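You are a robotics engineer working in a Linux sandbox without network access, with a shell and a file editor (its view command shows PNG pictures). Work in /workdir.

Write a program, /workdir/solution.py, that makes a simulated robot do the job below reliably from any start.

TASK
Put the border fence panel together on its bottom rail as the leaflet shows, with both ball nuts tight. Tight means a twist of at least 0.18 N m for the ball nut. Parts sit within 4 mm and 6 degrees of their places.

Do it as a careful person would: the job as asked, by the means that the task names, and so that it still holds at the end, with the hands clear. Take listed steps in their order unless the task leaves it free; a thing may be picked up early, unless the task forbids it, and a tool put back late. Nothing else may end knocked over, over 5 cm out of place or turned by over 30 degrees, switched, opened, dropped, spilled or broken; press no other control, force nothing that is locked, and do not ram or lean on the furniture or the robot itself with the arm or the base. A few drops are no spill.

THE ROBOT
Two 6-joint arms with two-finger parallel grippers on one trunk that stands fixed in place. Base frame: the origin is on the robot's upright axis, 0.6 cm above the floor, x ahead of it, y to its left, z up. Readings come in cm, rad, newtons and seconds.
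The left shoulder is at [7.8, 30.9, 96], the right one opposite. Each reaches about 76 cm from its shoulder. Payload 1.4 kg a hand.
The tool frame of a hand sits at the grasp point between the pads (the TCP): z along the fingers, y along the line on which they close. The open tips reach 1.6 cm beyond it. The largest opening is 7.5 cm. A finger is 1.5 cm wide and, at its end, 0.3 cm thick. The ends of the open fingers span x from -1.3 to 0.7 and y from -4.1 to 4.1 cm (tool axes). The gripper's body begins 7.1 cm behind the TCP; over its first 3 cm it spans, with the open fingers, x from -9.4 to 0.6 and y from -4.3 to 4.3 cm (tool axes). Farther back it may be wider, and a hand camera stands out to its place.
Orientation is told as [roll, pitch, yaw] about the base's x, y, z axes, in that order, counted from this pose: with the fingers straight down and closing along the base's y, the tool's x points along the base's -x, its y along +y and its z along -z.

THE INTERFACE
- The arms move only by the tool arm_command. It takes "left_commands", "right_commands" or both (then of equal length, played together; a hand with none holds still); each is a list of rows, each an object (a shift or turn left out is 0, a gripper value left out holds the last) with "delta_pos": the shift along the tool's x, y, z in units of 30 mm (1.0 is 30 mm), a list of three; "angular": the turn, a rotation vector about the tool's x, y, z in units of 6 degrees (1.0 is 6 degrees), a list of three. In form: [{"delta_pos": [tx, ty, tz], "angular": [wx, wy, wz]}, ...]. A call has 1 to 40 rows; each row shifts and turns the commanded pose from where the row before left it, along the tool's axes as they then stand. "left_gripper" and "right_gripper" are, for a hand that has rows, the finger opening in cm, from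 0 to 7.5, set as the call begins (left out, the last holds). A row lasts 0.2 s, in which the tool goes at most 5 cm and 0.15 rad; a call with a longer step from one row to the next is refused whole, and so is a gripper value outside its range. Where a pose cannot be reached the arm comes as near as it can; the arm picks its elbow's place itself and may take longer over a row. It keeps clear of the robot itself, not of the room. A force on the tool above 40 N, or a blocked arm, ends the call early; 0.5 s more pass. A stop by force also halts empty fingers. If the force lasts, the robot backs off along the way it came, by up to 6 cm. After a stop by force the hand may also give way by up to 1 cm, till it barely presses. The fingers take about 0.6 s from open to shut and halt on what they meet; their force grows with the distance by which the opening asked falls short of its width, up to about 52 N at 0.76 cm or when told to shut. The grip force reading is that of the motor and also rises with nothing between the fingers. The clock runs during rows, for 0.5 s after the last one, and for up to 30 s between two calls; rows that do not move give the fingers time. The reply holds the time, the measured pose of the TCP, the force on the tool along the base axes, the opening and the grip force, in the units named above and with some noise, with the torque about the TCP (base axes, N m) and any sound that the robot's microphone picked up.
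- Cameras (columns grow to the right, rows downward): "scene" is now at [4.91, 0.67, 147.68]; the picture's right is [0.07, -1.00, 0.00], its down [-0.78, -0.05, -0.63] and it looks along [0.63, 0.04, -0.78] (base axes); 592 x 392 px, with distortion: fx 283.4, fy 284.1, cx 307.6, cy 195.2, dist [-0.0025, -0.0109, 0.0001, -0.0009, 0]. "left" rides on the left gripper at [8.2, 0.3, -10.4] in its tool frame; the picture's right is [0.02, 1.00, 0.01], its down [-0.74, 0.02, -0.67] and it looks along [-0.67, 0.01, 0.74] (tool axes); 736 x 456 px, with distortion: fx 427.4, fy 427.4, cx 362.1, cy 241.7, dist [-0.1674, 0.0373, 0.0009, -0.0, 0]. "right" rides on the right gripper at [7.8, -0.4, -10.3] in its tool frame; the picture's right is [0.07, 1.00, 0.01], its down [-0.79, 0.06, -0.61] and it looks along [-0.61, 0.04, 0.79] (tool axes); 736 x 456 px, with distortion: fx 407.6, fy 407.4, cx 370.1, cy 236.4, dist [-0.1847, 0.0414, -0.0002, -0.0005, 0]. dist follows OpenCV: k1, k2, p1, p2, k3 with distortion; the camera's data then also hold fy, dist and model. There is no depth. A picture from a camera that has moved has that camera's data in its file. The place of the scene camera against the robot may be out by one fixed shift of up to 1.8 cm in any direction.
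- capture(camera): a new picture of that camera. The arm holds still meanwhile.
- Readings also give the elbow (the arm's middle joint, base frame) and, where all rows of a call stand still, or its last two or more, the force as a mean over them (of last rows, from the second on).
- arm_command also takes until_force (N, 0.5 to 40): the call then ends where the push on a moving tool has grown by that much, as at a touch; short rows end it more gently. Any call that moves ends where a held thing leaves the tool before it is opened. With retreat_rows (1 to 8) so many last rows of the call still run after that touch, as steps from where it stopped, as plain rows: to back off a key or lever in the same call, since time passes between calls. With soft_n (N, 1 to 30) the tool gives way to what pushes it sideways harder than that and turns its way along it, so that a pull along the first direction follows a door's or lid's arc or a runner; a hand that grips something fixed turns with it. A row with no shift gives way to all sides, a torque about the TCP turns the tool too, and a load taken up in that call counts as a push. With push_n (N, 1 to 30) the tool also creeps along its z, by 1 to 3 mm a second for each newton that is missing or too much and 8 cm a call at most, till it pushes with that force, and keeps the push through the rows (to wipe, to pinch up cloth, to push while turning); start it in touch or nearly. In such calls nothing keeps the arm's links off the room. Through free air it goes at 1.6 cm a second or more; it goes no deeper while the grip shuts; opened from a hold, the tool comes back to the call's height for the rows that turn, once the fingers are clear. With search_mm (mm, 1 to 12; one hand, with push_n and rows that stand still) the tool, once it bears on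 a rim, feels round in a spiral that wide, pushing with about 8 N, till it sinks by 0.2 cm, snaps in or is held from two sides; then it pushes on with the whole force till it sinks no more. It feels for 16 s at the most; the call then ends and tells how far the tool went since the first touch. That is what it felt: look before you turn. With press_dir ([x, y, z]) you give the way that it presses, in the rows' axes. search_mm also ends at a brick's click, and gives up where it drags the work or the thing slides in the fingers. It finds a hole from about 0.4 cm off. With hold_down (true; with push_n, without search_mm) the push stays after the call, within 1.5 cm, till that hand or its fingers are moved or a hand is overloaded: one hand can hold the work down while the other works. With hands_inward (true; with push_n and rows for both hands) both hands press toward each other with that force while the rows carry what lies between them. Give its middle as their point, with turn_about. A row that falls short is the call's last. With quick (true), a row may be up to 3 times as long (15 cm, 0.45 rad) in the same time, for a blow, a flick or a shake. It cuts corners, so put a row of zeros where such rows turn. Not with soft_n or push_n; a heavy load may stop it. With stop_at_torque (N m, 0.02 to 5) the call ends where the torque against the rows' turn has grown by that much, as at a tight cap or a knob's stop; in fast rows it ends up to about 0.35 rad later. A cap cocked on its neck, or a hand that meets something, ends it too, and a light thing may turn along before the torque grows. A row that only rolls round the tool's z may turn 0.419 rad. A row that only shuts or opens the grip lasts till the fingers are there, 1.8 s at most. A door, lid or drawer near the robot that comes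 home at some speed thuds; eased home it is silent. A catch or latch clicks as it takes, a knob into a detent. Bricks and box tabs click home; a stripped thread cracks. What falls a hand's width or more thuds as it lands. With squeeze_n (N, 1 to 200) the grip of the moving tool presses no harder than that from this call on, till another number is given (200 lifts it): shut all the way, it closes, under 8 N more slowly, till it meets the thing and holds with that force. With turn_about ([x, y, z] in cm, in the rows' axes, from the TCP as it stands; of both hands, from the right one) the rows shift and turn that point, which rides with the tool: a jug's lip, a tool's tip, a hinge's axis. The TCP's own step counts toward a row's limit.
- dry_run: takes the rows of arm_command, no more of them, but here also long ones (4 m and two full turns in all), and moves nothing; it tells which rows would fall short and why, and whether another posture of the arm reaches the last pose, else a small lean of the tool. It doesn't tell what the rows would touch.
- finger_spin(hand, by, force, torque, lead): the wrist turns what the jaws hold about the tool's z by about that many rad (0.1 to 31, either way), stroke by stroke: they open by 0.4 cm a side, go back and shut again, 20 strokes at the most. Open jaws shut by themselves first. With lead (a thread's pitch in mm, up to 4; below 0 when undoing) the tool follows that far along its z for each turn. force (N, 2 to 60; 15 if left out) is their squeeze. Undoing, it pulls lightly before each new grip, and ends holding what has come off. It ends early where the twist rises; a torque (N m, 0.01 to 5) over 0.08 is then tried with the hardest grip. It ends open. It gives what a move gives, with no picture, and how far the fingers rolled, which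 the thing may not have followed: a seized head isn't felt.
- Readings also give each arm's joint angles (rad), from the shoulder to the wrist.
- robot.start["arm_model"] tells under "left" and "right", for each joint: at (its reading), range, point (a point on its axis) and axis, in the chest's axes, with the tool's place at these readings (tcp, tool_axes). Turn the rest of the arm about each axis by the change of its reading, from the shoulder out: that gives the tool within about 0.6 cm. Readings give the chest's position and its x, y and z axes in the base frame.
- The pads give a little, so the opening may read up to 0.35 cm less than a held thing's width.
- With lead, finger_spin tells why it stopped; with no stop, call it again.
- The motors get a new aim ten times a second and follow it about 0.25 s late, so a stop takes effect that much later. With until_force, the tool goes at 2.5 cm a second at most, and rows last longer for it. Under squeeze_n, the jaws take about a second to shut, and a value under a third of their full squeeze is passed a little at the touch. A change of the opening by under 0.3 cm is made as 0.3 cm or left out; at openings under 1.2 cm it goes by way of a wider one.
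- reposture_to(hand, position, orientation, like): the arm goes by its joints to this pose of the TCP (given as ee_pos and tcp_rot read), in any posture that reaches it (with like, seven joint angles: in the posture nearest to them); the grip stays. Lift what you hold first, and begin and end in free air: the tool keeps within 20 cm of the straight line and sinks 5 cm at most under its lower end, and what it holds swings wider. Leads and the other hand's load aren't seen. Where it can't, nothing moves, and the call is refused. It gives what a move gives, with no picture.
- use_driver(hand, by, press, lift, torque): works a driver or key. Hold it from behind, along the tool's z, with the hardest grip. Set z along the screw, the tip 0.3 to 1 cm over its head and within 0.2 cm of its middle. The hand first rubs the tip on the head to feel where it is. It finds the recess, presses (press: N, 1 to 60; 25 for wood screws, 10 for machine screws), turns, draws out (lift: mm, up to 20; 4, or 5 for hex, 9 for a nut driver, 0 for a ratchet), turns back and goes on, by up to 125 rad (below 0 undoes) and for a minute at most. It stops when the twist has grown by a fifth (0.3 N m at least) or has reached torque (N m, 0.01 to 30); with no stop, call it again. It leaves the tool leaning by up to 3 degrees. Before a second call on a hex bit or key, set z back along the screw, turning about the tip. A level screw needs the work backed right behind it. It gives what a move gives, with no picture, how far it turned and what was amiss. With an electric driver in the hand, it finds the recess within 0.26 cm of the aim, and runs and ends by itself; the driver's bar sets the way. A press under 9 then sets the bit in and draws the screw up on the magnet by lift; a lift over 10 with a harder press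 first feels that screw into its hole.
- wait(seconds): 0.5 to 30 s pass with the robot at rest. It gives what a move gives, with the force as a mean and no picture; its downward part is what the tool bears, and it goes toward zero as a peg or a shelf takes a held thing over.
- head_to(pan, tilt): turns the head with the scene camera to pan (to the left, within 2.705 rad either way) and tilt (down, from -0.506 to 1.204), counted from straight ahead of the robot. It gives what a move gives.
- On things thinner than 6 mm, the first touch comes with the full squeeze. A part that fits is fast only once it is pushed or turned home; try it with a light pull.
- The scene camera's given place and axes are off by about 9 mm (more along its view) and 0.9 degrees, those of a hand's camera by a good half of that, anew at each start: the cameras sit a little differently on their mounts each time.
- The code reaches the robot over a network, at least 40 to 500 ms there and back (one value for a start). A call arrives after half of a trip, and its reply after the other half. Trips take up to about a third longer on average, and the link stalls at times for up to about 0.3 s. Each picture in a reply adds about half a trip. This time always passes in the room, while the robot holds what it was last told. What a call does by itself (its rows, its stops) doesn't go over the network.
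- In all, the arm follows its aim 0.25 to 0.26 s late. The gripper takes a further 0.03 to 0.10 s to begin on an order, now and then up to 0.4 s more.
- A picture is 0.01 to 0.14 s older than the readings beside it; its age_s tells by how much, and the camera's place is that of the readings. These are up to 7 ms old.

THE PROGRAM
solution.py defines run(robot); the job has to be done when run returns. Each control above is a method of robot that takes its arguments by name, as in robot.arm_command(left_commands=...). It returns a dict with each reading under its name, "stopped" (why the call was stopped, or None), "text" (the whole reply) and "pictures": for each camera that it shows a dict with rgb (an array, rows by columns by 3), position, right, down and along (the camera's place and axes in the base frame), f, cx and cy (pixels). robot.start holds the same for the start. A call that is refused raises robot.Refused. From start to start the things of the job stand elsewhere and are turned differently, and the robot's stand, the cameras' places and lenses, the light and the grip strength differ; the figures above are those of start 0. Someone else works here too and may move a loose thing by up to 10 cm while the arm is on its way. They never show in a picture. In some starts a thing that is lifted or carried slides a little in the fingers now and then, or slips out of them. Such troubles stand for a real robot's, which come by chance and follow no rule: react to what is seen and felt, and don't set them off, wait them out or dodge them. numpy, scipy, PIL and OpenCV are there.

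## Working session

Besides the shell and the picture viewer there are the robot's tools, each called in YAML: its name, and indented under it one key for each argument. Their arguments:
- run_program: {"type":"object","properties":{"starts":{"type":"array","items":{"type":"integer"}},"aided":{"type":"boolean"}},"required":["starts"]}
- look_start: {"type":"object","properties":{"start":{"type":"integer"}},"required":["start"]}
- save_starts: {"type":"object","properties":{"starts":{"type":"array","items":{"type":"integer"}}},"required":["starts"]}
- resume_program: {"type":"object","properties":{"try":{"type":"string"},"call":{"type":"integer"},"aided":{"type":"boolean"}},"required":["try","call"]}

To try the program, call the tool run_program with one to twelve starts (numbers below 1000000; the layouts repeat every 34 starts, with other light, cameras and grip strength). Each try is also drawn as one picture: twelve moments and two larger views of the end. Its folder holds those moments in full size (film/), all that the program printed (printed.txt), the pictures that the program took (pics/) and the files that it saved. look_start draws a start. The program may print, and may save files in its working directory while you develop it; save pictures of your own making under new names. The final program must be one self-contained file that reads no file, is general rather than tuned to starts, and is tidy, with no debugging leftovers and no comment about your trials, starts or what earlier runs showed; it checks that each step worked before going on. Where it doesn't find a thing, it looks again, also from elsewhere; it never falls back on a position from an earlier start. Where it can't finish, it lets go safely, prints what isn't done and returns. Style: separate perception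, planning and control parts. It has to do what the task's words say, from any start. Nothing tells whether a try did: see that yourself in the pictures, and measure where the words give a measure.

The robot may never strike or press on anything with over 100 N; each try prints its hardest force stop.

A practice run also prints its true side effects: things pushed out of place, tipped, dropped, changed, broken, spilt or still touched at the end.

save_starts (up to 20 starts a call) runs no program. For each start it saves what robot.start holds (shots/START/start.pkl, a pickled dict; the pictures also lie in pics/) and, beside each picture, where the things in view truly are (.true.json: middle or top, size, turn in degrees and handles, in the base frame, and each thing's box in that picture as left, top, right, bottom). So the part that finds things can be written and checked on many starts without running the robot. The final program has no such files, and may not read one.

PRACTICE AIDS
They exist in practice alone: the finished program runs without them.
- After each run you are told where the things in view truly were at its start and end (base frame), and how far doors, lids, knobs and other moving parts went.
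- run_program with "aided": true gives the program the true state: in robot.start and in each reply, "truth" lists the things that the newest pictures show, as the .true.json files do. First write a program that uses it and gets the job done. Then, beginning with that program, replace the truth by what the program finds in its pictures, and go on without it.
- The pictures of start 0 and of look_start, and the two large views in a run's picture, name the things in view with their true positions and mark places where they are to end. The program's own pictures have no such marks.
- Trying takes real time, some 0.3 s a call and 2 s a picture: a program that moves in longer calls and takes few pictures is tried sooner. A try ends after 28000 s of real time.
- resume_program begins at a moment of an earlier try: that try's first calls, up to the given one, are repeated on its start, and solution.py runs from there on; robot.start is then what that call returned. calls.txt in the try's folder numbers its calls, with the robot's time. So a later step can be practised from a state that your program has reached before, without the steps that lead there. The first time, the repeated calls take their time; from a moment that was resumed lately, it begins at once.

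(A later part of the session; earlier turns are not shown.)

```bash
cd /workdir/dev; cat src/60_driver.py src/65_eyes.py
```

```text
# =============================================================================
# Control: moving the arms
# =============================================================================

ROW_SHIFT, ROW_TURN, MOST_ROWS = 3.0, 6 * DEG, 40
FRICTION = np.array([0.005, 0.0045, 0.003, 0.005, 0.0075, 0.007])
FRICTION_UNDER_LOAD = np.array([0, 0.001, 0.0014, 0.003, 0.003, 0])
SMALLEST_STEP = np.array([0.0025, 0.004, 0.005, 0.006, 0.007, 0.006])
STEP_NOISE = np.array([0.0012, 0.002, 0.0025, 0.0025, 0.0022, 0.0022])
COMPLIANCE = 1 / np.array([80, 80, 80, 10, 10, 10])
JOINT_SETS = np.array(list(itertools.product((0, 1), repeat=6)))[1:]


class Setback(Exception):
    """A step did not work out; it may be tried again."""


def row_lengths(way):
    """The steps between joint angles, as shares of what one row can do."""
    rows = inverse(forward(way[:-1])) @ forward(way[1:])
    return np.maximum(norm(rows[:, :3, 3]) / 4, Rotation.from_matrix(rows[:, :3, :3]).magnitude() / 0.15)


class Trail:
    """Learns how far each joint rests behind its command: by friction, by a load and by an offset."""

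    def __init__(self, arm):
        self.arm = arm
        self.gains = np.tile([1.0, 1.0, 0.0], (6, 1))
        self.covariance = np.tile(np.diag(np.square([0.4, 0.3, 0.003])), (6, 1, 1))
        self.ways = np.zeros(6)

    def terms(self, joints, ways):
        borne, load = np.zeros(6), self.arm.load
        if load:
            links = link_frames(joints)
            centre = apply(links[6] @ load.local, load.shape.centre)
            borne = joint_twists(links, shift(*centre))[2] * 0.0981 * load.kind.mass * load.world.size ** 3
        friction = FRICTION + FRICTION_UNDER_LOAD * np.abs(gravity_torques(joints) - borne)
        return np.c_[ways * friction, borne * COMPLIANCE, np.ones(6)]

    def lead(self, joints, ways):
        return (self.terms(joints, ways) * self.gains).sum(axis=1)

    def learn(self, moved):
        terms = self.terms(self.arm.joints, self.ways) * moved[:, None]
        cross = np.einsum("jab,jb->ja", self.covariance, terms)
        variance = (cross * terms).sum(axis=1) + 0.003 ** 2
        miss = self.arm.command - self.arm.joints - (terms * self.gains).sum(axis=1)
        self.gains += cross * (np.clip(miss, -3 * np.sqrt(variance), 3 * np.sqrt(variance)) / variance)[:, None]
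        self.gains[:, 0] = self.gains[:, 0].clip(0.3, 3.0)
        self.covariance -= cross[:, :, None] * cross[:, None] / variance[:, None, None]
        self.covariance += np.diag(np.square([0.03, 0.02, 0.0002]))

    def forget_offset(self):
        self.gains[:, 2] = self.covariance[:, 2] = self.covariance[:, :, 2] = 0
        self.covariance[:, 2, 2] = 0.01 ** 2


class Driver:
    """Turns wished poses into rows for the robot, and keeps the arms' readings fresh."""

    def __init__(self, robot, world):
        self.robot, self.world = robot, world
        self.trails = {arm: Trail(arm) for arm in world.arms.values()}
        self.is_still = True

    def call(self, name, **arguments):
        try:
            reply = getattr(self.robot, name)(**arguments)
        except self.robot.Refused as refusal:
            raise Setback(f"{name} was refused: {refusal}") from refusal
        for arm in self.world.arms.values():
            arm.read(reply)
        return reply

    def play(self, arm, commands, opening=None, **options):
        """Plays joint commands, one to a row as far as a row goes. Tells whether all were carried out."""
        way = np.vstack([arm.command, commands])
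        commands = [command for start, stop, length in zip(way, way[1:], row_lengths(way))
                    for command in np.linspace(start, stop, int(length / 0.97) + 2)[1:]]
        for first in range(0, len(commands), MOST_ROWS):
            some = commands[first:first + MOST_ROWS]
            tools = forward(np.vstack([arm.command, some]))
            steps = [to_twist(step) for step in inverse(tools[:-1]) @ tools[1:]]
            options[f"{arm.name}_commands"] = [
                {"delta_pos": (step[:3] / ROW_SHIFT).tolist(), "angular": (step[3:] / ROW_TURN).tolist()}
                for step in steps]
            if opening is not None:
                options[f"{arm.name}_gripper"] = float(np.clip(opening, 0, FULL_OPENING))
            reply = self.call("arm_command", **options)
            self.is_still, arm.command = np.abs(some[-1] - arm.command).max() < 0.06, np.array(some[-1])
            if reply["stopped"] or "out of reach" in reply["text"]:
                arm.command = arm.joints
                self.trails[arm].forget_offset()
                return False
        return True

    def follow(self, arm, way, opening=None, free=True, strain=0.0, **options):
        """Leads the joints along a way, with commands that run ahead by what they trail and by the strain."""
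        trail, at, commands = self.trails[arm], arm.joints, []
        turned_at = at
        for joints in way:
            moves = np.abs(joints - at) > 0.3 * SMALLEST_STEP
            ways = np.where(moves, np.sign(joints - at), trail.ways)
            turned_at = np.where(ways != trail.ways, at, turned_at)
            trail.ways, at = ways, np.where(moves, joints, at)
            commands.append(joints + trail.lead(joints, ways))
        done = self.play(arm, np.add(commands, strain), opening, **options)
        if done and free:
            trail.learn((arm.joints - turned_at) * trail.ways > 0.003)
        return done

    def travel(self, arm, goal, opening=None):
        """Goes to the joint angles by a free path."""
        path = plan_path(self.world, arm, goal) if np.isfinite(goal).all() else None
        if path is None:
            raise Setback(f"the {arm.name} arm finds no way")
        way = []
        for start, stop in zip(path, path[1:]):
            for count in itertools.count(2):
                steps = np.minimum(np.minimum(np.arange(count) + 1, np.arange(count)[::-1] + 0.4) / 2.5, 1)
                leg = start + np.r_[0, np.cumsum(steps)][:, None] / steps.sum() * (stop - start)
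                if row_lengths(leg).max() < 0.85:
                    break
            way += list(leg[1:])
        if not self.follow(arm, way, opening):
            raise Setback(f"the {arm.name} arm was stopped on its way")

    def glide(self, arm, tool, step=0.7, **options):
        """Goes straight to a tool pose."""
        twist = to_twist(inverse(arm.pose) @ tool)
        count = int(max(norm(twist[:3]) / step, norm(twist[3:]) / 0.06)) + 2
        way = arm.solve(np.array([between(arm.pose, tool, share) for share in np.linspace(0, 1, count + 1)]))
        if joint_room(way).min() < -0.02:
            raise Setback(f"the {arm.name} arm cannot reach that far")
        way += (arm.joints - way[0]) * np.linspace(1, 0, count + 1)[:, None]
        return self.follow(arm, way[1:], **options)

    def settle(self, arm, tool, point, tolerances, tries=8, free=True):
        """Nudges the joints till the tool has the pose, judged in world axes at a point riding on it.

        A joint that sticks moves only by jumps, so each nudge uses the set of
        joints that is likely to leave the least error.
        """
        trail, riding = self.trails[arm], apply(inverse(arm.pose), point)
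        boost = np.zeros(6)
        for attempt in range(tries + 1):
            now = arm.pose
            miss = np.r_[apply(tool, riding) - apply(now, riding), to_twist(tool @ inverse(now))[3:]] / tolerances
            if norm(miss) < 1 + 0.07 * attempt or attempt == tries:
                return norm(miss)
            twists = joint_twists(arm.links(arm.joints), shift(*apply(now, riding))) / np.array(tolerances)[:, None]
            chosen = twists * JOINT_SETS[:, None]
            steps = np.linalg.pinv(chosen) @ miss * JOINT_SETS
            steps = np.sign(steps) * np.clip(np.abs(steps), SMALLEST_STEP, 0.03)
            step = steps[np.argmin(norm(miss - steps @ twists.T) ** 2 + ((chosen * STEP_NOISE) ** 2).sum(axis=(1, 2)))]
            boost *= np.sign(step) == trail.ways
            trail.ways, before = np.where(step != 0, np.sign(step), trail.ways), arm.joints
            resting = np.clip(arm.command - before, trail.lead(before, -0.8), trail.lead(before, 0.8))
            command = before + np.where(step != 0, step + trail.lead(before, trail.ways) + boost * trail.ways, resting)
            self.play(arm, [(arm.command + command) / 2, command] if norm(step) > 0.02 else [command])
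            moved = (arm.joints - before) * np.sign(step) > 0.0015
            boost = np.where(moved, 0, boost + 0.4 * SMALLEST_STEP)
            if free:
                trail.learn(moved)

    def press(self, arm, tools, point, forces):
        """Goes through the tool poses while a point that rides on the tool pushes with these forces (N)."""
        riding, way = apply(inverse(arm.pose), point), arm.solve(tools)
        if joint_room(way).min() < -0.02:
            raise Setback(f"the {arm.name} arm cannot reach that far")
        levers = np.array([joint_twists(arm.links(joints), shift(*apply(tool, riding)))[:3] / 100
                           for joints, tool in zip(way, tools)])
        torques = (levers * np.broadcast_to(forces, (len(way), 3))[..., None]).sum(axis=1)
        self.follow(arm, way, free=False, strain=torques * COMPLIANCE)

    def relax(self, arm):
        """Stops pushing and bearing: the hand gives way to what it holds."""
        trail = self.trails[arm]
        for _ in range(3):
            slack = arm.joints + trail.gains[:, 2]
            if (np.abs(arm.command - slack) < 0.008 + trail.lead(arm.joints, 1) - trail.lead(arm.joints, 0)).all():
                break
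            self.play(arm, [(arm.command + slack) / 2, slack])

    def rest(self, arm):
        """After a long move the joints creep on for a moment."""
        if not self.is_still:
            self.play(arm, [arm.command])

    def grip(self, arm, opening, **options):
        """Sets the fingers and waits till they are at rest."""
        self.play(arm, [arm.command], opening, **options)
        for _ in range(3):
            before = arm.opening
            if opening and abs(before - opening) < 0.3:
                break
            self.play(arm, [arm.command])
            if abs(arm.opening - before) < 0.03:
                break


class Eyes:
    """Takes pictures and brings what they show into the world."""

    def __init__(self, robot, world, driver):
        self.robot, self.world, self.driver = robot, world, driver

    def capture(self, name):
        return Picture(self.robot.capture(camera=name)["pictures"][name])

    def glance(self, arm, *things):
        """Measures these things with a hand's camera, and heeds nothing else."""
        self.driver.rest(arm)
        picture = self.capture(arm.name)
        for thing in things:
            self.world.measure(picture, arm.camera, thing, 0.62)

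    def look(self, arm, *wanted):
        """Measures the wanted things, and the near ones, with a hand's camera.

        Tells for each whether it was seen, or None if it was out of view.
        """
        self.driver.rest(arm)
        world, picture, fits, seen = self.world, self.capture(arm.name), {}, {}
        near = [part for part in world.parts if norm(part.centre - arm.camera.pose[:3, 3]) < CLOSE_VIEW
                and part.certainty and part.kind not in (LEAFLET, BOARD)]
        for thing in dict.fromkeys([world.rail, *wanted, *near]):
            least, upset = (0.5, isinstance(thing, Part)) if thing in wanted else (0.68, 0)
            fit = world.measure(picture, arm.camera, thing, max(least, 0.62 * (thing is world.rail)), upset)
            if thing in world.of_kind(BOTTOM_RAIL, RACK) and fit and fit.merit < 0.6 and fit.shown > 0.3:
                if self.follow_fixtures(self.capture("scene")):
                    fit = world.measure(picture, arm.camera, thing, least)
            fits[thing], seen[thing] = fit, fit and bool(fit.merit >= least)
        doubtful = []
        for part in near:
            fit = fits[part]
            if fit and part.kind in LOOSE_KINDS and not part.is_held and fit.shown > 0.55:
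                if fit.merit > 0.68:
                    part.note_sighting(arm.camera)
                elif part.certainty == SEEN:
                    part.certainty, seen[part] = SUSPECT, False
                elif not seen[part]:
                    doubtful.append(part)
        if doubtful or world.unsure or world.missing(*LOOSE_KINDS):
            finder = Finder(world, picture, arm.camera, [part for part in world.unsure if not seen.get(part)])
            finder.trace_boards(0.8)
            self.drop_gone(finder, doubtful)
            finder.find_parts()
        return seen

    def drop_gone(self, finder, doubtful):
        for part in doubtful:
            if finder.is_gone(part):
                self.world.lose(part)

    def follow_fixtures(self, scene):
        """Tells whether someone has moved the bottom rail or a board, and notes where to."""
        world, moves = self.world, [0]
        for fixture in world.of_kind(BOTTOM_RAIL, RACK, BOARD):
            fit, before = world.match(scene, world.head, fixture), fixture.centre
            if fit and fit.merit < 0.55:
                world.measure(scene, world.head, fixture, upset=4.0)
                moves.append(norm(fixture.centre - before))
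        return max(moves) > 0.3

    def overview(self):
        """Looks over the whole bench with the head's camera, for what has been moved or is not yet found."""
        world, scene = self.world, self.capture("scene")
        if world.head is None:
            world.head = Frame(world, scene.told_pose, [1.1, 1.1, 1.3, 0.01, 0.01, 0.01])
        self.follow_fixtures(scene)
        finder = Finder(world, scene, world.head)
        finder.find_fixtures()
        if not world.missing(*FIXTURES):
            fits = {part: world.match(scene, world.head, part) for part in world.parts if part.is_loose and part.certainty}
            self.drop_gone(finder, [part for part, fit in fits.items() if not fit or fit.merit < 0.5])
            finder.find_parts()
        return scene
```

```bash
cd /workdir/dev; cat src/70_skills.py src/80_job.py
```

```text
# =============================================================================
# Control: skills
# =============================================================================

PARKED = np.array([0.9, -0.45, 0.15, 1.1, 0, 0])
ROUGH = (0.25, 0.25, 0.3, 0.03, 0.03, 0.03)
GRASPING = (0.13, 0.13, 0.13, 0.02, 0.02, 0.03)
MATING = (0.1, 0.1, 0.35, 0.02, 0.02, 0.035)
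SLIP = (0.12, 0.01, 0.12, 0.004, 0.03, 0.004)
SETTLING = (0.1, 0.1, 0.2, 0.02, 0.02, 0.03)
NUDGE = (0.15, 0.15, 0.003, 0.0003, 0.0003, 0.01)


def parked(arm):
    return PARKED * (SIDES[arm.name], 1, 1, 1, 1, 1)


class Hands:
    """What the two arms can do with a part."""

    def __init__(self, world, driver, eyes):
        self.world, self.driver, self.eyes = world, driver, eyes

    def park(self, arm):
        if np.abs(parked(arm) - arm.joints).max() > 0.05:
            self.driver.travel(arm, parked(arm))

    def go(self, arm, joints, opening=None):
        """Travels to the joint angles, sending the other arm away if that is in the way."""
        other = self.world.other(arm)
        if np.isfinite(joints).all():
            (centres, radii), (others, sizes) = arm.spheres(joints, arm.opening), other.spheres(other.joints, other.opening)
            if (cdist(centres, others) - radii[:, None] - sizes).min() < 9:
                self.park(other)
        try:
            self.driver.travel(arm, joints, opening)
        except Setback:
            self.park(other)
            self.driver.travel(arm, joints, opening)

    def go_to_any(self, arm, views):
        """Takes the open hand to the first of the view points that it can get to."""
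        for joints in views[:3]:
            with contextlib.suppress(Setback):
                self.driver.travel(arm, joints, FULL_OPENING)
                return True
        return False

    def inspect(self, part, arm):
        """Looks at a part, from new view points if need be. Tells whether it is where it is thought to be."""
        for looker in (None, arm, self.world.other(arm)):
            if not looker or self.go_to_any(looker, views_of_part(self.world, looker, part, (18, 34))):
                if self.eyes.look(looker or arm, part)[part]:
                    return True
            if part not in self.world.parts:
                return False
        self.world.lose(part)
        return False

    def has_load(self, arm):
        width = arm.load.kind.width * self.world.size
        return 0.6 * width < arm.opening < 1.45 * width

    def check_grip(self, arm):
        if not self.has_load(arm):
            raise Setback(f"the {arm.load.kind.name} is not in the fingers")

    def reach_for(self, arm, part, hold, opening):
        """Brings the open fingers round a part."""
        driver = self.driver
        for _ in range(3):
            expected = part.centre
            self.go(arm, arm.solve(standoff(part.kind, part.pose @ hold)), opening)
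            if not self.eyes.look(arm, part)[part]:
                if part in self.world.parts:
                    self.inspect(part, arm)
                raise Setback(f"the {part.kind.name} is not to be seen where it was")
            if norm(part.centre - expected) < 0.8:
                break
        grasp = part.pose @ hold
        driver.settle(arm, standoff(part.kind, grasp), arm.pose[:3, 3], ROUGH, 3)
        driver.glide(arm, grasp)
        if driver.settle(arm, grasp, apply(arm.pose, (0, 0, 1)), GRASPING, 4) > 5:
            driver.glide(arm, standoff(part.kind, grasp))
            part.upset(0.5)
            raise Setback(f"the fingers do not get round the {part.kind.name}")

    def pick(self, move):
        arm, part, driver = move.arm, move.part, self.driver
        self.reach_for(arm, part, move.hold, move.opening)
        driver.grip(arm, 0)
        driver.relax(arm)
        self.world.seize(arm, part)
        self.check_grip(arm)
        self.lift(arm, lift_of(part.kind))
        self.eyes.look(arm, part)

    def lift(self, arm, rise):
        """Raises the load, by stages if it comes out of a hole in which it may jam."""
        start = arm.pose
        for height in (1.8, rise) if arm.load.kind in BARS else (rise,):
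            self.driver.glide(arm, shift(z=height) @ start, free=height == rise)
            if arm.pose[2, 3] - start[2, 3] < 0.85 * height - 1.1:
                raise Setback(f"the {arm.load.kind.name} does not come up")
        self.check_grip(arm)

    def aim(self, mates, axes, height):
        """The tool pose that holds the carried part, with these axes against the rail, so high above where it mates."""
        part = mates[0].part
        place = pose((self.world.rail.pose @ axes)[:3, :3])
        points, targets = np.array([mate.point for mate in mates]), np.array([mate.there for mate in mates])
        if len(mates) > 1:
            run = targets[-1] - targets[0]
            place = turn(Z, wrap(np.arctan2(run[1], run[0]) - heading(place), np.pi)) @ place
        place[:3, 3] = targets.mean(axis=0) + height * UP - apply(place, points.mean(axis=0) * self.world.size)
        return place @ inverse(part.local)

    def confirm(self, arm, mates, limit):
        """Looks at the mates, with the other hand too if need be, till their gaps are well known."""
        things = dict.fromkeys([mate.base for mate in mates] + [arm.load])
        helper, used = self.world.other(arm), [arm]
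        self.eyes.look(arm, *things)
        for _ in range(1 + len(mates)):
            worst = max(mates, key=lambda mate: mate.doubt)
            if worst.doubt < limit or not self.go_to_any(helper, views_of_mate(self.world, helper, worst)):
                break
            self.eyes.look(helper, *things)
            used = [helper]
        return used[0], things

    def engage(self, arm, mates, axes):
        """Lowers the load till its mates have entered each other."""
        driver, part = self.driver, arm.load
        span = max(abs(mate.point[0]) for mate in mates)
        tolerances = np.minimum(MATING, (1, 1, 1, 1, 1, 0.12 / (span + 1)))

        def middle():
            return np.mean([mate.here for mate in mates], axis=0)

        def is_in():
            if part.kind is TOP_RAIL:
                part.loosen(SLIP, arm.pose)
                self.eyes.look(watcher, *things)
            log('   depth', [mate.here - mate.there for mate in mates], (arm.command - arm.joints - driver.trails[arm].lead(arm.joints, 0)) * 1e3)
            return all(mate.here[2] < mate.there[2] - 0.4 for mate in mates)

        for attempt in range(4):
            if attempt or part.kind is TOP_RAIL or mates[0].doubt > 0.13:
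                driver.glide(arm, self.aim(mates, axes, 0.9))
                watcher, things = self.confirm(arm, mates, 0.1 / (1 + attempt))
                log('doubt', mates[0].doubt, rel_truth(part))
            if part.kind is POST:
                diagonal = self.world.rail.pose[:3, :2] @ (np.sign(mates[0].base_point[0]), -(-1) ** attempt) / 2 ** 0.5
                tools = corner_first(self.aim(mates, axes, 0), mates[0].there, diagonal)
                driver.glide(arm, tools[0])
                driver.settle(arm, tools[0], middle(), tolerances, 5)
                driver.press(arm, tools, middle(), np.outer(np.arange(len(tools)) > 6, 1.5 * diagonal)
                             - np.outer(np.arange(len(tools)) > 2, 2 * UP))
            else:
                driver.settle(arm, self.aim(mates, axes, 0.6), middle(), tolerances, 5)
                driver.glide(arm, self.aim(mates, axes, -0.7), 0.3, free=False)
            if is_in():
                return
            tool = self.aim(mates, axes, -0.4)
            driver.press(arm, spiral(tool, middle(), 0.35, 0.3 / (span + 6)), middle(), -2.5 * UP)
            if is_in():
                return
            part.loosen(SLIP, arm.pose)
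            self.world.rail.loosen(NUDGE)
        raise Setback(f"the {part.kind.name} does not go in")

    def let_go(self, arm, seat, opening):
        part = arm.load
        self.driver.relax(arm)
        part.seat = seat
        part.ride_on(self.world.rail if seat else self.world.table)
        self.driver.grip(arm, max(opening, arm.opening + 1.0))
        part.loosen(SETTLING)
        if seat:
            self.world.rail.loosen(NUDGE)
        self.driver.glide(arm, standoff(part.kind, arm.pose), 1.0)

    def bring(self, arm, tool):
        self.go(arm, arm.solve(tool))
        self.check_grip(arm)
        arm.load.loosen(SLIP, arm.pose)

    def set_down(self, arm, station):
        driver, part = self.driver, arm.load

        def tool(height):
            return shift(z=height) @ station.pose @ inverse(part.local)

        self.bring(arm, tool(station.rise))
        self.eyes.look(arm, part)
        driver.glide(arm, tool(0.6))
        driver.settle(arm, tool(0.5), part.centre, (0.4, 0.4, 0.25, 0.02, 0.02, 0.08), 4)
        driver.press(arm, tool(np.linspace(0.4, -0.1, 5)), part.centre, -0.5 * UP)

    def fit(self, arm, station):
        """Takes the load to its seat."""
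        driver, part, seat = self.driver, arm.load, station.seat
        stages = stages_of(self.world, part, seat, station.pose)
        axes = inverse(self.world.rail.pose) @ station.pose
        self.bring(arm, self.aim(stages[0], axes, 2.5))
        if seat.kind is SHOE:
            driver.glide(arm, self.aim(stages[0], axes, 0.8))
            self.confirm(arm, stages[0], 0.08)
            driver.settle(arm, self.aim(stages[0], axes, 0.15), part.point(), (0.07, 0.07, 0.12, 0.03, 0.03, 0.025))
        else:
            for mates in stages:
                self.engage(arm, mates, axes)
            depth = self.world.on_rail(seat.x, seat.z)[2, 3] - mates[0].there[2]
            driver.glide(arm, self.aim(mates, axes, depth - 0.3), 0.4, free=False)

    def carry_out(self, move):
        arm, part, seat = move.arm, move.part, move.target.seat
        if not part.is_held:
            return self.pick(move)
        if seat:
            self.fit(arm, move.target)
        else:
            self.set_down(arm, move.target)
        self.let_go(arm, seat, move.opening)
        if not self.inspect(part, arm):
            raise Setback(f"the {part.kind.name} is not where it was put")
        log('PUT', part.kind.name, seat and (seat.x, round(seat.misfit(part), 2)), rel_truth(part))
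        if seat and seat.misfit(part) > 1:
            part.seat = None
            raise Setback(f"the {part.kind.name} does not sit right")


# =============================================================================
# Control: the job
# =============================================================================

class Job:
    def __init__(self, robot):
        self.robot, self.world = robot, World()
        for name in SIDES:
            self.world.arms[name] = Arm(self.world, name, robot.start, robot.start["pictures"][name])
        self.driver = Driver(robot, self.world)
        self.eyes = Eyes(robot, self.world, self.driver)
        self.hands = Hands(self.world, self.driver, self.eyes)

    def get_bearings(self):
        """Draws the arms in and aside, and finds the fixtures, turning the head if it must."""
        for arm in self.world.arms.values():
            drawn_in = np.r_[arm.joints[0], PARKED[1:]]
            self.driver.follow(arm, np.r_[np.linspace(arm.joints, drawn_in, 8), np.linspace(drawn_in, parked(arm), 14)])
        self.driver.call("wait", seconds=0.5)
        pan, tilt = self.robot.start["head pan, tilt"]
        for aside in (0.3, -0.3, 0):
            scene = self.eyes.overview()
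            if not self.world.missing(*FIXTURES):
                return scene
            self.driver.call("head_to", pan=pan + aside, tilt=tilt)
            self.world.head = None
        raise Setback("the bottom rail, the boards and the leaflet are not all to be seen")

    def calibrate(self, arm):
        """Learns the errors of an arm and its camera from views of the rail and of its own fingers."""
        world = self.world
        self.eyes.glance(arm, arm)
        for distances in ((28, 38), (20, 30), (18, 28)):
            last = unit(arm.camera.pose[:3, 3] - world.rail.centre)
            views = views_of_part(world, arm, world.rail, distances, lambda way: (way @ last < 0.88) & (way[:, 2] > 0.55))
            if self.hands.go_to_any(arm, views):
                self.eyes.glance(arm, world.rail, arm)

    def search(self, scene, most_views):
        """Looks round with the hands, and in between with the head, till the kit is complete."""
        world = self.world
        search, vain_views = Search(world, scene, world.clue), 0
        for _ in range(most_views):
            if not world.missing(*LOOSE_KINDS):
                break
            vain_views += not world.unsure
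            if vain_views % 5 == 2 or len(world.of_kind(*BARS)) < 6 and vain_views < 2:
                self.overlook()
                vain_views += 1
            arm, views = search.next_views()
            if self.hands.go_to_any(arm, views):
                self.eyes.look(arm)
                search.note_view(arm)
            else:
                self.hands.park(world.other(arm))
        world.clue = None

    def overlook(self):
        for arm in self.world.arms.values():
            self.hands.park(arm)
        return self.eyes.overview()

    def prepare(self):
        scene = self.get_bearings()
        for arm in self.world.arms.values():
            self.hands.park(self.world.other(arm))
            self.calibrate(arm)
        self.search(scene, 25)

    def recover(self):
        """After a setback: lets an empty hand open, and takes the hands up from the work."""
        for arm in self.world.arms.values():
            if arm.load and not self.hands.has_load(arm):
                kind = arm.load.kind
                self.world.lose(arm.load)
                self.driver.grip(arm, kind.width + 1.5)
                self.driver.glide(arm, standoff(kind, arm.pose))
            elif arm.load:
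                self.driver.glide(arm, shift(z=2) @ arm.pose)

    def step(self):
        """Makes the next move. Tells whether there was one."""
        world = self.world
        if not any(arm.load for arm in world.arms.values()):
            self.eyes.overview()
            if world.clue is not None:
                self.search(self.overlook(), 12)
        move = next_move(world)
        if move:
            log('MOVE', move.part.kind.name, move.arm.name, move.part.centre, 'cost %.1f' % move.cost, 'hold', move.hold[:3, 3], 'tilt %.0f' % (np.arccos(-move.hold[2, 2]) / DEG), move.target.seat.x if move.target.seat else move.target.pose[:3, 3])
            try:
                self.hands.carry_out(move)
            except Setback as setback:
                print(f"Setback: {setback}.")
                log('SETBACK', setback)
                move.part.setbacks += 1
                self.recover()
        return move is not None
```

```bash
cd /workdir/dev; cat src/52_moves.py src/53_order.py
```

```text
# =============================================================================
# Planning: grasps, and moves from one place to another
# =============================================================================

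TILTS = np.arange(-50, 101, 6) * DEG
FINGERTIP = 1.62
EASY_MOVE = 3.0
STROKE_STEP, STROKE_OPENING = 0.135, 5.2
FIRST_TURNS = -np.arange(0, 1.21, 0.1)
HAND_BULGES = np.array([(9.2, 0, -11.5), (-8.0, 0, -7.1), (-4.4, 0, -18)])

# Where a part may be gripped: x and z on the part, and the drawback of that spot.
GRIP_SPOTS = {
    SHOE: [(0, 0.6, 0)],
    PLAIN: [(0, 18.2, 0.2), (0, 16.5, 0.1), (0, 14.0, 0), (0, 10.5, 0)],
    TWISTED: [(0, 20.2, 0.2), (0, 18.5, 0.1), (0, 16.8, 0)],
    POST: [(0, 14.8, 0.1), (0, 13.0, 0), (0, 10.5, 0)],
    TOP_RAIL: [(x, 0.4, (x / 5) ** 2) for x in (0, -2, 2, -4, 4, -6, 6)],
    NUT: [(0, BALL_HEIGHT, 0)],
    FINIAL: [(0, 1.2, 0), (0, 4.1, 2.5)],
}


@dataclass(eq=False)
class Seat:
    """Where the leaflet wants a part: along the bottom rail, with its foot this high over the bench.
    It comes straight down from a rise above that."""
    kind: Kind
    x: float
    z: float
    rise: float

    def stations(self, world):
        return [Station(world.on_rail(self.x, self.z) @ turn(Z, yaw), self.rise, self)
                for yaw in np.arange(0, 6.28, self.kind.period)]

    def height_of(self, part):
        return apply(inverse(part.world.on_rail(self.x, self.z)), part.point())[Z]

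    def misfit(self, part):
        """How far a part is off this seat, as a share of what will do. A nut sits higher till it is tight."""
        place = inverse(part.world.on_rail(self.x, self.z)) @ part.pose
        yaw = wrap(heading(place), self.kind.period) * (self.kind is not NUT)
        play = 0.3 + 0.03 * max(self.z - RAIL_TOP, 0)
        rise = 1.4 if self.kind is NUT and not part.is_tight else 0.3
        return max(norm(place[:2, 3]) / play, abs(place[2, 3]) / rise, lean(place) / (5 * DEG), abs(yaw) / (8 * DEG))


PICKETS = list(zip((PLAIN, TWISTED, TWISTED, PLAIN), PICKET_PLACES))
SHORT_FIRST = sorted(PICKETS, key=lambda picket: picket[0] is TWISTED)
LEAFLET_STEPS = [
    [Seat(SHOE, x, RAIL_TOP, 3) for x in PICKET_PLACES],
    [Seat(kind, x, HOLE_FLOOR, 7) for kind, x in SHORT_FIRST],
    [Seat(POST, x, HOLE_FLOOR, 6) for x in POST_PLACES],
    [Seat(TOP_RAIL, 0, HOLE_FLOOR + POST_SHOULDER, 8)],
    [Seat(NUT, x, HOLE_FLOOR + POST_SHOULDER + TOP_RAIL_THICKNESS, 4) for x in POST_PLACES],
    [Seat(FINIAL, x, HOLE_FLOOR + kind.shape.extent[2] - SOCKET_DEPTH, 4) for kind, x in SHORT_FIRST],
]


@dataclass
class Station:
    """A pose of a part, how far the part moves straight up or down there, and the seat that this is, if any."""
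    pose: np.ndarray
    rise: float
    seat: Seat = None


@dataclass
class Holds:
    """Tool poses in a part's axes, their drawbacks, and how wide the fingers open for them."""
    poses: np.ndarray
    drawbacks: np.ndarray
    opening: float


@dataclass
class Move:
    """One pick and place or, with no opening, one drag. The hold is the tool's pose in the part's axes.
    The part is bound for one of the seats, now or by further moves; with none it is only put aside."""
    part: Part
    arm: Arm
    hold: np.ndarray
    opening: float
    target: Station
    cost: float
    seats: tuple = ()


def cheapest(moves):
    return min((move for move in moves if move and np.isfinite(move.cost)), key=lambda move: move.cost, default=None)


def lift_of(kind):
    return 5.0 if kind in BARS else 3.5


def holds_across(world, kind, place, closings):
    """Tool poses in the axes of a part that has this pose, with the fingers closing in these directions."""
    holds, drawbacks = [np.zeros((0, 4, 4))], [np.zeros(0)]
    for closing, (x, z, drawback) in itertools.product(closings, GRIP_SPOTS[kind]):
        along_axis = abs(closing @ place[:3, 2])
        if max(abs(closing[2]), along_axis) < 0.6:
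            spot = apply(place, np.array([x, 0, z]) * world.size)
            height = spot[2] - (place[2, 3] if kind is SHOE and lean(place) < 0.6 else world.support(spot))
            depth = np.clip(FINGERTIP + 0.25 - height, 0.4, 1.3)
            lift = np.maximum((FINGERTIP - depth) * np.cos(TILTS) + 0.45 * np.abs(np.sin(TILTS)) + 0.2 - height, 0)
            front = unit(np.cross(UP, closing))
            upright = pose(np.c_[front, closing, np.cross(front, closing)], spot)
            holds.append(inverse(place) @ shift(z=lift) @ upright @ turn(Y, -TILTS) @ shift(z=-depth))
            drawbacks.append(drawback + 3 * along_axis + 0.1 * (TILTS - 0.5) ** 2)
    holds, drawbacks = np.concatenate(holds), np.concatenate(drawbacks)
    spine = np.outer(np.linspace(0, kind.shape.extent[2] * world.size, 20), UP)
    x, _, z = np.moveaxis((inverse(holds)[:, None] @ shift(*spine.T))[..., :3, 3], -1, 0)
    is_clear = ~((z < PALM + 0.6) & (x > -11) & (x < 10)).any(axis=1)
    return holds[is_clear], drawbacks[is_clear]


def possible_holds(world, kind, place):
    """By the faces with the fingers wide or narrow and, for small things, also over the corners."""
    width, around = kind.width * world.size, turn(Z, np.arange(24) * 15 * DEG)[:, :3, 1]
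    level = apply(turn(Z, np.arctan2(place[1, 2], place[0, 2])), around)
    poses, drawbacks = holds_across(world, kind, place, level if kind is NUT else around[::6] @ place[:3, :3].T)
    if kind is TOP_RAIL:
        poses, drawbacks = (each[np.abs(poses[:, 0, 1]) < 0.5] for each in (poses, drawbacks))
    holds = [Holds(poses, drawbacks, width + 1.6), Holds(poses, drawbacks + 0.6, width + 0.9)]
    if kind in (SHOE, FINIAL):
        poses, drawbacks = holds_across(world, kind, place, np.delete(around, np.s_[::6], 0) @ place[:3, :3].T)
        holds.append(Holds(poses, drawbacks + 1.5, 1.33 * width + 0.9))
    return holds


def standoff(kind, tools):
    """The poses from which the open hand comes to these grasps, and to which it withdraws."""
    if kind in BARS:
        return tools @ shift(z=-4.5)
    return shift(z=2.5 if kind is FINIAL else 1.5) @ tools @ shift(z=-3.0)


def swung(tool, point, axis, angles):
    """The tool pose turned by each of the angles about an axis through a point."""
    swings = np.array([from_twist(np.r_[0, 0, 0, angle * axis]) for angle in angles])
    return shift(*point) @ swings @ shift(*-point) @ tool


def spiral(tool, point, radius, swing):
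    """Tool poses that spiral out from this one and back, swinging about the upright through a point."""
    rows = np.arange(1, 25)
    growth = np.minimum(rows / 17, (rows[-1] - rows) / 5).clip(0, 1)
    offsets = shift(radius * growth * np.cos(1.0 * rows), radius * growth * np.sin(1.0 * rows))
    return offsets @ swung(tool, point, UP, swing * growth * np.sin(0.6 * rows))


def corner_first(tool, point, diagonal):
    """Tool poses that dip one corner of a blunt foot into its hole, slide it home and set it upright."""
    rows = np.arange(20)
    along = np.interp(rows, (4, 10), (-0.4, 0.05))
    height = np.interp(rows, (0, 4, 12, 19), (0.7, 0, 0, -0.4))
    tilt = np.interp(rows, (10, 17), (0.13, 0))
    return shift(*(np.outer(diagonal, along) + np.outer(UP, height))) @ swung(tool, point, np.cross(UP, diagonal), tilt)


@dataclass
class Stroke:
    """Tool poses against the middle of a ball nut that swing clockwise about its stud, and one to come in by."""
    arm: Arm
    tools: np.ndarray
    entry: np.ndarray
    merit: float


def plan_stroke(world, nut):
    """The longest stroke, preferably with the fingers pointing down, or None."""
    strokes, yaws = [], -np.arange(0, 10, STROKE_STEP)
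    for arm in world.arms.values():
        room = Room(world, arm, [nut], partner=False)
        for tilt in np.arange(-20, 90, 6) * DEG:
            tools = tool_axes(yaws, tilt) @ shift(z=-0.5)
            joints = arm.solve(shift(*nut.point(z=BALL_HEIGHT)) @ np.array([tools, standoff(NUT, tools)]))
            good = (joint_room(joints) > 0.05) & (np.abs(joints[..., 4]) < 1.15)
            if good.any():
                good[good] = room.ease(joints[good], STROKE_OPENING) > 0.9
            for first, last in np.flatnonzero(np.diff(np.r_[0, good[0], 0])).reshape(-1, 2):
                entries = tools[first:last][good[1, first:last]]
                if len(entries):
                    strokes.append(Stroke(arm, tools[first:last], entries[len(entries) // 2], (last - first) * (2 - tilt)))
    return max(strokes, key=lambda stroke: stroke.merit, default=None)


class MovePlanner:
    """Chooses the arm, the grasp and, where one move will not do, a stopover for a part."""

    def __init__(self, world, part, without=()):
        self.world, self.part, self.kind = world, part, part.kind
        self.rooms = {arm: Room(world, arm, [part, *without], partner=False) for arm in world.arms.values()}
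        if part.is_held:
            self.grasps = [(part.parent, Holds(inverse(part.local)[None], np.zeros(1), part.parent.opening + 1.2))]
        else:
            self.grasps = self.grasps_at([Station(part.pose, lift_of(part.kind))], possible_holds(world, part.kind, part.pose))

    def costs(self, arm, stations, holds, rough=False):
        """How awkward it is to work at each station (rows) with each hold; rough leaves out the obstacles."""
        places = np.array([station.pose for station in stations])[:, None]
        tools = places @ holds.poses
        away, above = standoff(self.kind, tools), shift(z=[[station.rise] for station in stations]) @ tools
        keys = [tools, away, above] + ([] if rough else [(tools + away) / 2, (tools + above) / 2])
        if self.kind is NUT and stations[0].seat:
            keys += [places @ turn(Z, swing) @ holds.poses for swing in FIRST_TURNS[6::6]]
        joints = arm.solve(np.stack(keys, axis=2))
        lowest = (tools[..., 2, :3] @ HAND_BULGES.T + tools[..., 2, 3:]).min(axis=-1)
        room = joint_room(joints).min(axis=2) * (lowest > self.world.bench + 2.3)
        costs = np.where(room > 0.015, 2 * np.maximum(1 - room / 0.2, 0) ** 2, np.inf)
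        costs += np.nan_to_num(0.5 * joints[..., 0, 4] ** 4) + holds.drawbacks
        for key in range(0 if rough else len(keys)):
            alive = np.isfinite(costs)
            if alive.any():
                ease = self.rooms[arm].ease(joints[alive, key], holds.opening)
                costs[alive] += np.where(ease > 0.3, 3 * np.maximum(1 - ease / 1.3, 0) ** 2, np.inf)
        return costs

    def grasps_at(self, stations, choices):
        """Pairs of an arm and the holds that it can use at one of the stations, with that cost in their drawbacks."""
        grasps, random = [], np.random.default_rng()
        for arm, holds in itertools.product(self.rooms, choices if stations else []):
            costs = self.costs(arm, stations, holds).min(axis=0) + random.uniform(0, self.part.setbacks, len(holds.poses))
            usable = np.argsort(costs)[:min(np.isfinite(costs).sum(), 120)]
            if len(usable):
                grasps.append((arm, Holds(holds.poses[usable], costs[usable], holds.opening)))
        return grasps

    def best_move(self, grasps, targets):
        best = None
        for arm, holds in sorted(grasps, key=lambda grasp: grasp[1].drawbacks[0]):
            if not best or holds.drawbacks[0] < best.cost:
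                costs = self.costs(arm, targets, holds)
                target, hold = np.unravel_index(costs.argmin(), costs.shape)
                best = cheapest([best, Move(self.part, arm, holds.poses[hold], holds.opening, targets[target], costs.min())])
        return best

    def rough_costs(self, grasps, targets):
        return np.min([np.full(len(targets), np.inf)] + [self.costs(arm, targets, holds, True).min(axis=1)
                                                         for arm, holds in grasps], axis=0)

    def stopovers(self, leaning, count=150):
        """Flat, free places where the part can rest with this lean, and how cramped each is."""
        world, kind, random = self.world, self.kind, np.random.default_rng()
        spots = bench_grid(world, 1.0)
        spots = random.choice(spots[np.hypot(spots[:, 0] - 6, np.abs(spots[:, 1]) - 30) < 58], 4000)
        places = shift(*spots.T) @ turn(Z, random.uniform(-np.pi, np.pi, len(spots))) @ kind.resting(leaning, world.size)
        spheres = cargo_spheres(kind, world.size, np.eye(4))
        points = (places[:, None] @ shift(*spheres[:, :3].T))[..., :3, 3]
        points[..., 2] = world.bench + 1
        room = Room(world, None, [self.part], partner=False)
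        to_things = room.box_distances(points.reshape(-1, 3))[~room.is_flat].min(axis=0).reshape(len(places), -1)
        to_edges = world.inside_boards(points) * np.sign(world.inside_boards(spots))[:, None] + 0.8
        gaps = (np.min([to_things, to_edges, world.inside_bench(points), world.off_chocks(points)], 0) - spheres[:, 3]).min(1)
        if kind in BARS:
            gaps = np.minimum(gaps, np.abs(apply(inverse(world.rail.pose), spots)[:, 0]) - 22)
        chosen = np.flatnonzero(gaps > np.clip(gaps.max() - 1, 0.5, 2.5))[:count]
        headroom = room.box_distances(spots[chosen] + 12 * UP).min(axis=0)
        cramped = 0.5 * np.maximum(11 - headroom, 0)
        for other in world.parts:
            if kind in BARS and other.is_loose and other is not self.part:
                cramped += 0.5 * np.maximum(14 + 12 * (other.kind is SHOE) - norm((spots[chosen] - other.centre)[:, :2]), 0)
        return [Station(place, 3.0) for place in places[chosen]], cramped

    def by_stopover(self, targets):
        """The first of two moves that bring the part to one of the targets, with the cost of both.
        A thing that lies may be laid down again, another way round."""
        may_lie = self.kind.leans and (self.part.is_held or lean(self.part.pose) > 0.5)
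        moves = []
        for leaning in (0, self.kind.leans[0]) if may_lie else (0,):
            stopovers, cramped = self.stopovers(leaning)
            if not stopovers:
                continue
            onward = self.grasps_at(targets, possible_holds(self.world, self.kind, stopovers[0].pose)[:1])
            dead_end = 15 * bool(targets) + 5 * leaning
            rough = cramped + self.rough_costs(self.grasps, stopovers) + np.minimum(self.rough_costs(onward, stopovers), dead_end)
            for rank, index in enumerate(np.argsort(rough)[:min(np.isfinite(rough).sum(), 40)]):
                move = self.best_move(self.grasps, [stopovers[index]])
                if move:
                    second = self.best_move(onward, [stopovers[index]])
                    move.cost += 1 + 0.3 * cramped[index] + (min(second.cost, dead_end) if second else dead_end)
                    moves.append(move)
                if moves and cheapest(moves).cost < 1 + 0.3 * rank:
                    break
        return cheapest(moves)

    def slides(self):
        """Stations to which the part can slide straight, touching nothing and crossing no board's edge."""
        world, room = self.world, Room(self.world, None, [self.part], partner=False)
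        steps = turn(Z, np.arange(36) * 10 * DEG + heading(world.of_kind(RACK)[0].pose))[:, None, :3, 0] * np.arange(19)[:, None]
        points = self.part.centre + steps + 0.5 * UP
        to_things = room.box_distances(points.reshape(-1, 3))[~room.is_flat].min(axis=0).reshape(points.shape[:2])
        to_edges = world.inside_boards(points) * np.sign(world.inside_boards(self.part.centre))
        gaps = np.minimum([to_things, to_edges, world.inside_bench(points)], 2.0)
        is_free = np.logical_and.accumulate((gaps > gaps[..., :1] - 0.15).all(axis=0), axis=1)
        return [Station(shift(*step) @ self.part.pose, 3.0) for step in steps[:, 3::3][is_free[:, 3::3]]]

    def hooks(self, count=2500):
        """Holds that put the shut fingertips into a shoe's hole, steeply enough to pull it along."""
        yaws, tilts, rolls = np.random.default_rng().uniform((-np.pi, -0.6, -1.5), (np.pi, 1.15, 1.5), (count, 3)).T
        axes = tool_axes(yaws, tilts) @ turn(Z, rolls)
        tip, shank = (ring(z, (front - back) / 2, outer, x=(front + back) / 2) @ axes[:, Z, :3].T
                      for z, back, front, _, outer in FINGER_SECTIONS[[-1, 4]])
        hole = self.part.centre + UP * (SHOE_HEIGHT * self.world.size / 2 - 0.3)
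        tools = shift(*hole) @ shift(z=tip.mean(axis=0) - tip.min(axis=0)) @ axes @ shift(z=-FINGERTIP)
        slope = shank.min(axis=0) - tip.min(axis=0)
        return Holds(inverse(self.part.pose) @ tools[slope > 0.9], 3 * np.maximum(1.6 - slope[slope > 0.9], 0), 0.0)

    def by_dragging(self):
        """A move that slides a shoe to where the fingers can get round it."""
        if self.kind is not SHOE or self.part.is_held:
            return None
        hooks, ends = self.grasps_at([Station(self.part.pose, 2.0)], [self.hooks()]), self.slides()
        choices, moves = possible_holds(self.world, SHOE, self.part.pose)[1:], []
        for index in np.random.default_rng().permutation(len(ends)):
            move = self.best_move(hooks, [ends[index]]) if len(moves) < 40 else None
            if move:
                on_way = [Station(between(self.part.pose, move.target.pose, share), 0.0) for share in np.linspace(0, 1, 8)]
                move.cost += self.costs(move.arm, on_way, Holds(move.hold[None], np.zeros(1), 0.0)).max()
                onward = [np.exp(-holds.drawbacks).sum() for _, holds in self.grasps_at([move.target], choices)]
                move.cost += 0.1 * norm(move.target.pose[:3, 3] - self.part.point())
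                move.cost += 8 - np.log(sum(onward)) if onward else np.inf
                moves.append(move)
        return cheapest(moves)

    def plan(self, targets, direct_only=False):
        direct = self.best_move(self.grasps, targets) if targets else None
        if direct_only or (direct and direct.cost < EASY_MOVE):
            return direct
        return cheapest([direct, self.grasps and self.by_stopover(targets)]) or self.by_dragging()


# =============================================================================
# Planning: what to do next
# =============================================================================

MOST_SETBACKS = 7


def open_seats(world):
    taken = [part.seat for part in world.parts]
    return [seat for step in LEAFLET_STEPS for seat in step if seat not in taken]


def is_ready(world, seat):
    """Whether all is in place that cannot be fitted after this seat is filled."""
    waiting = open_seats(world)
    if seat.kind in (SHOE, *BARS):
        return seat is next(other for other in waiting if other.x == seat.x)
    return waiting[0].kind is seat.kind


def plan_for(world, seats, parts):
    """The best move of one of the parts toward one of the seats."""
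    planners = [MovePlanner(world, part) for part in parts if any(part.kind is seat.kind for seat in seats)]
    for direct_only, seat in itertools.product((True, False), seats):
        move = cheapest(planner.plan(seat.stations(world), direct_only) for planner in planners if planner.kind is seat.kind)
        if move and (move.cost < EASY_MOVE or not direct_only):
            move.seats = seats
            return move
    return None


def ready_steps(world):
    """The leaflet's steps, each cut down to the seats that can be filled now."""
    steps = [[seat for seat in step if seat in open_seats(world) and is_ready(world, seat)] for step in LEAFLET_STEPS]
    return [seats for seats in steps if seats]


def is_on_panel(part):
    along, across, height = apply(inverse(part.world.rail.pose), part.centre) / part.size
    return abs(along) < 17 and abs(across) < 3 and height > RAIL_TOP


def seat_or_put_aside(world, seats, part):
    return plan_for(world, seats, [part]) or MovePlanner(world, part).plan([])


def clear_the_way(world, wanted, loose):
    """A move that puts aside something which keeps the hands from a wanted part."""
    for part in wanted:
        near = [other for other in loose if other.kind not in (part.kind, PLAIN, TWISTED)
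                and norm((other.centre - part.centre)[:2]) < 18]
        for blockers in [*itertools.combinations(near, 1), *itertools.combinations(near, 2)][:8]:
            planner = MovePlanner(world, part, blockers)
            if planner.grasps or planner.by_dragging():
                move = cheapest(MovePlanner(world, blocker).plan([]) for blocker in blockers)
                if move:
                    return move
    return None


def next_move(world, may_skip):
    """The next move for an empty hand, or None. A later step of the leaflet is taken up only if skipping is allowed."""
    loose = [part for part in world.parts if part.is_loose and part.certainty == SURE and part.setbacks < MOST_SETBACKS]
    steps = ready_steps(world)
    move = cheapest(seat_or_put_aside(world, steps[0], part) for part in loose if is_on_panel(part))
    for seats in steps[:None if may_skip else 1]:
        wanted = [part for part in loose if any(part.kind is seat.kind for seat in seats)]
        move = move or plan_for(world, seats, wanted) or clear_the_way(world, wanted, loose)
    return move
```

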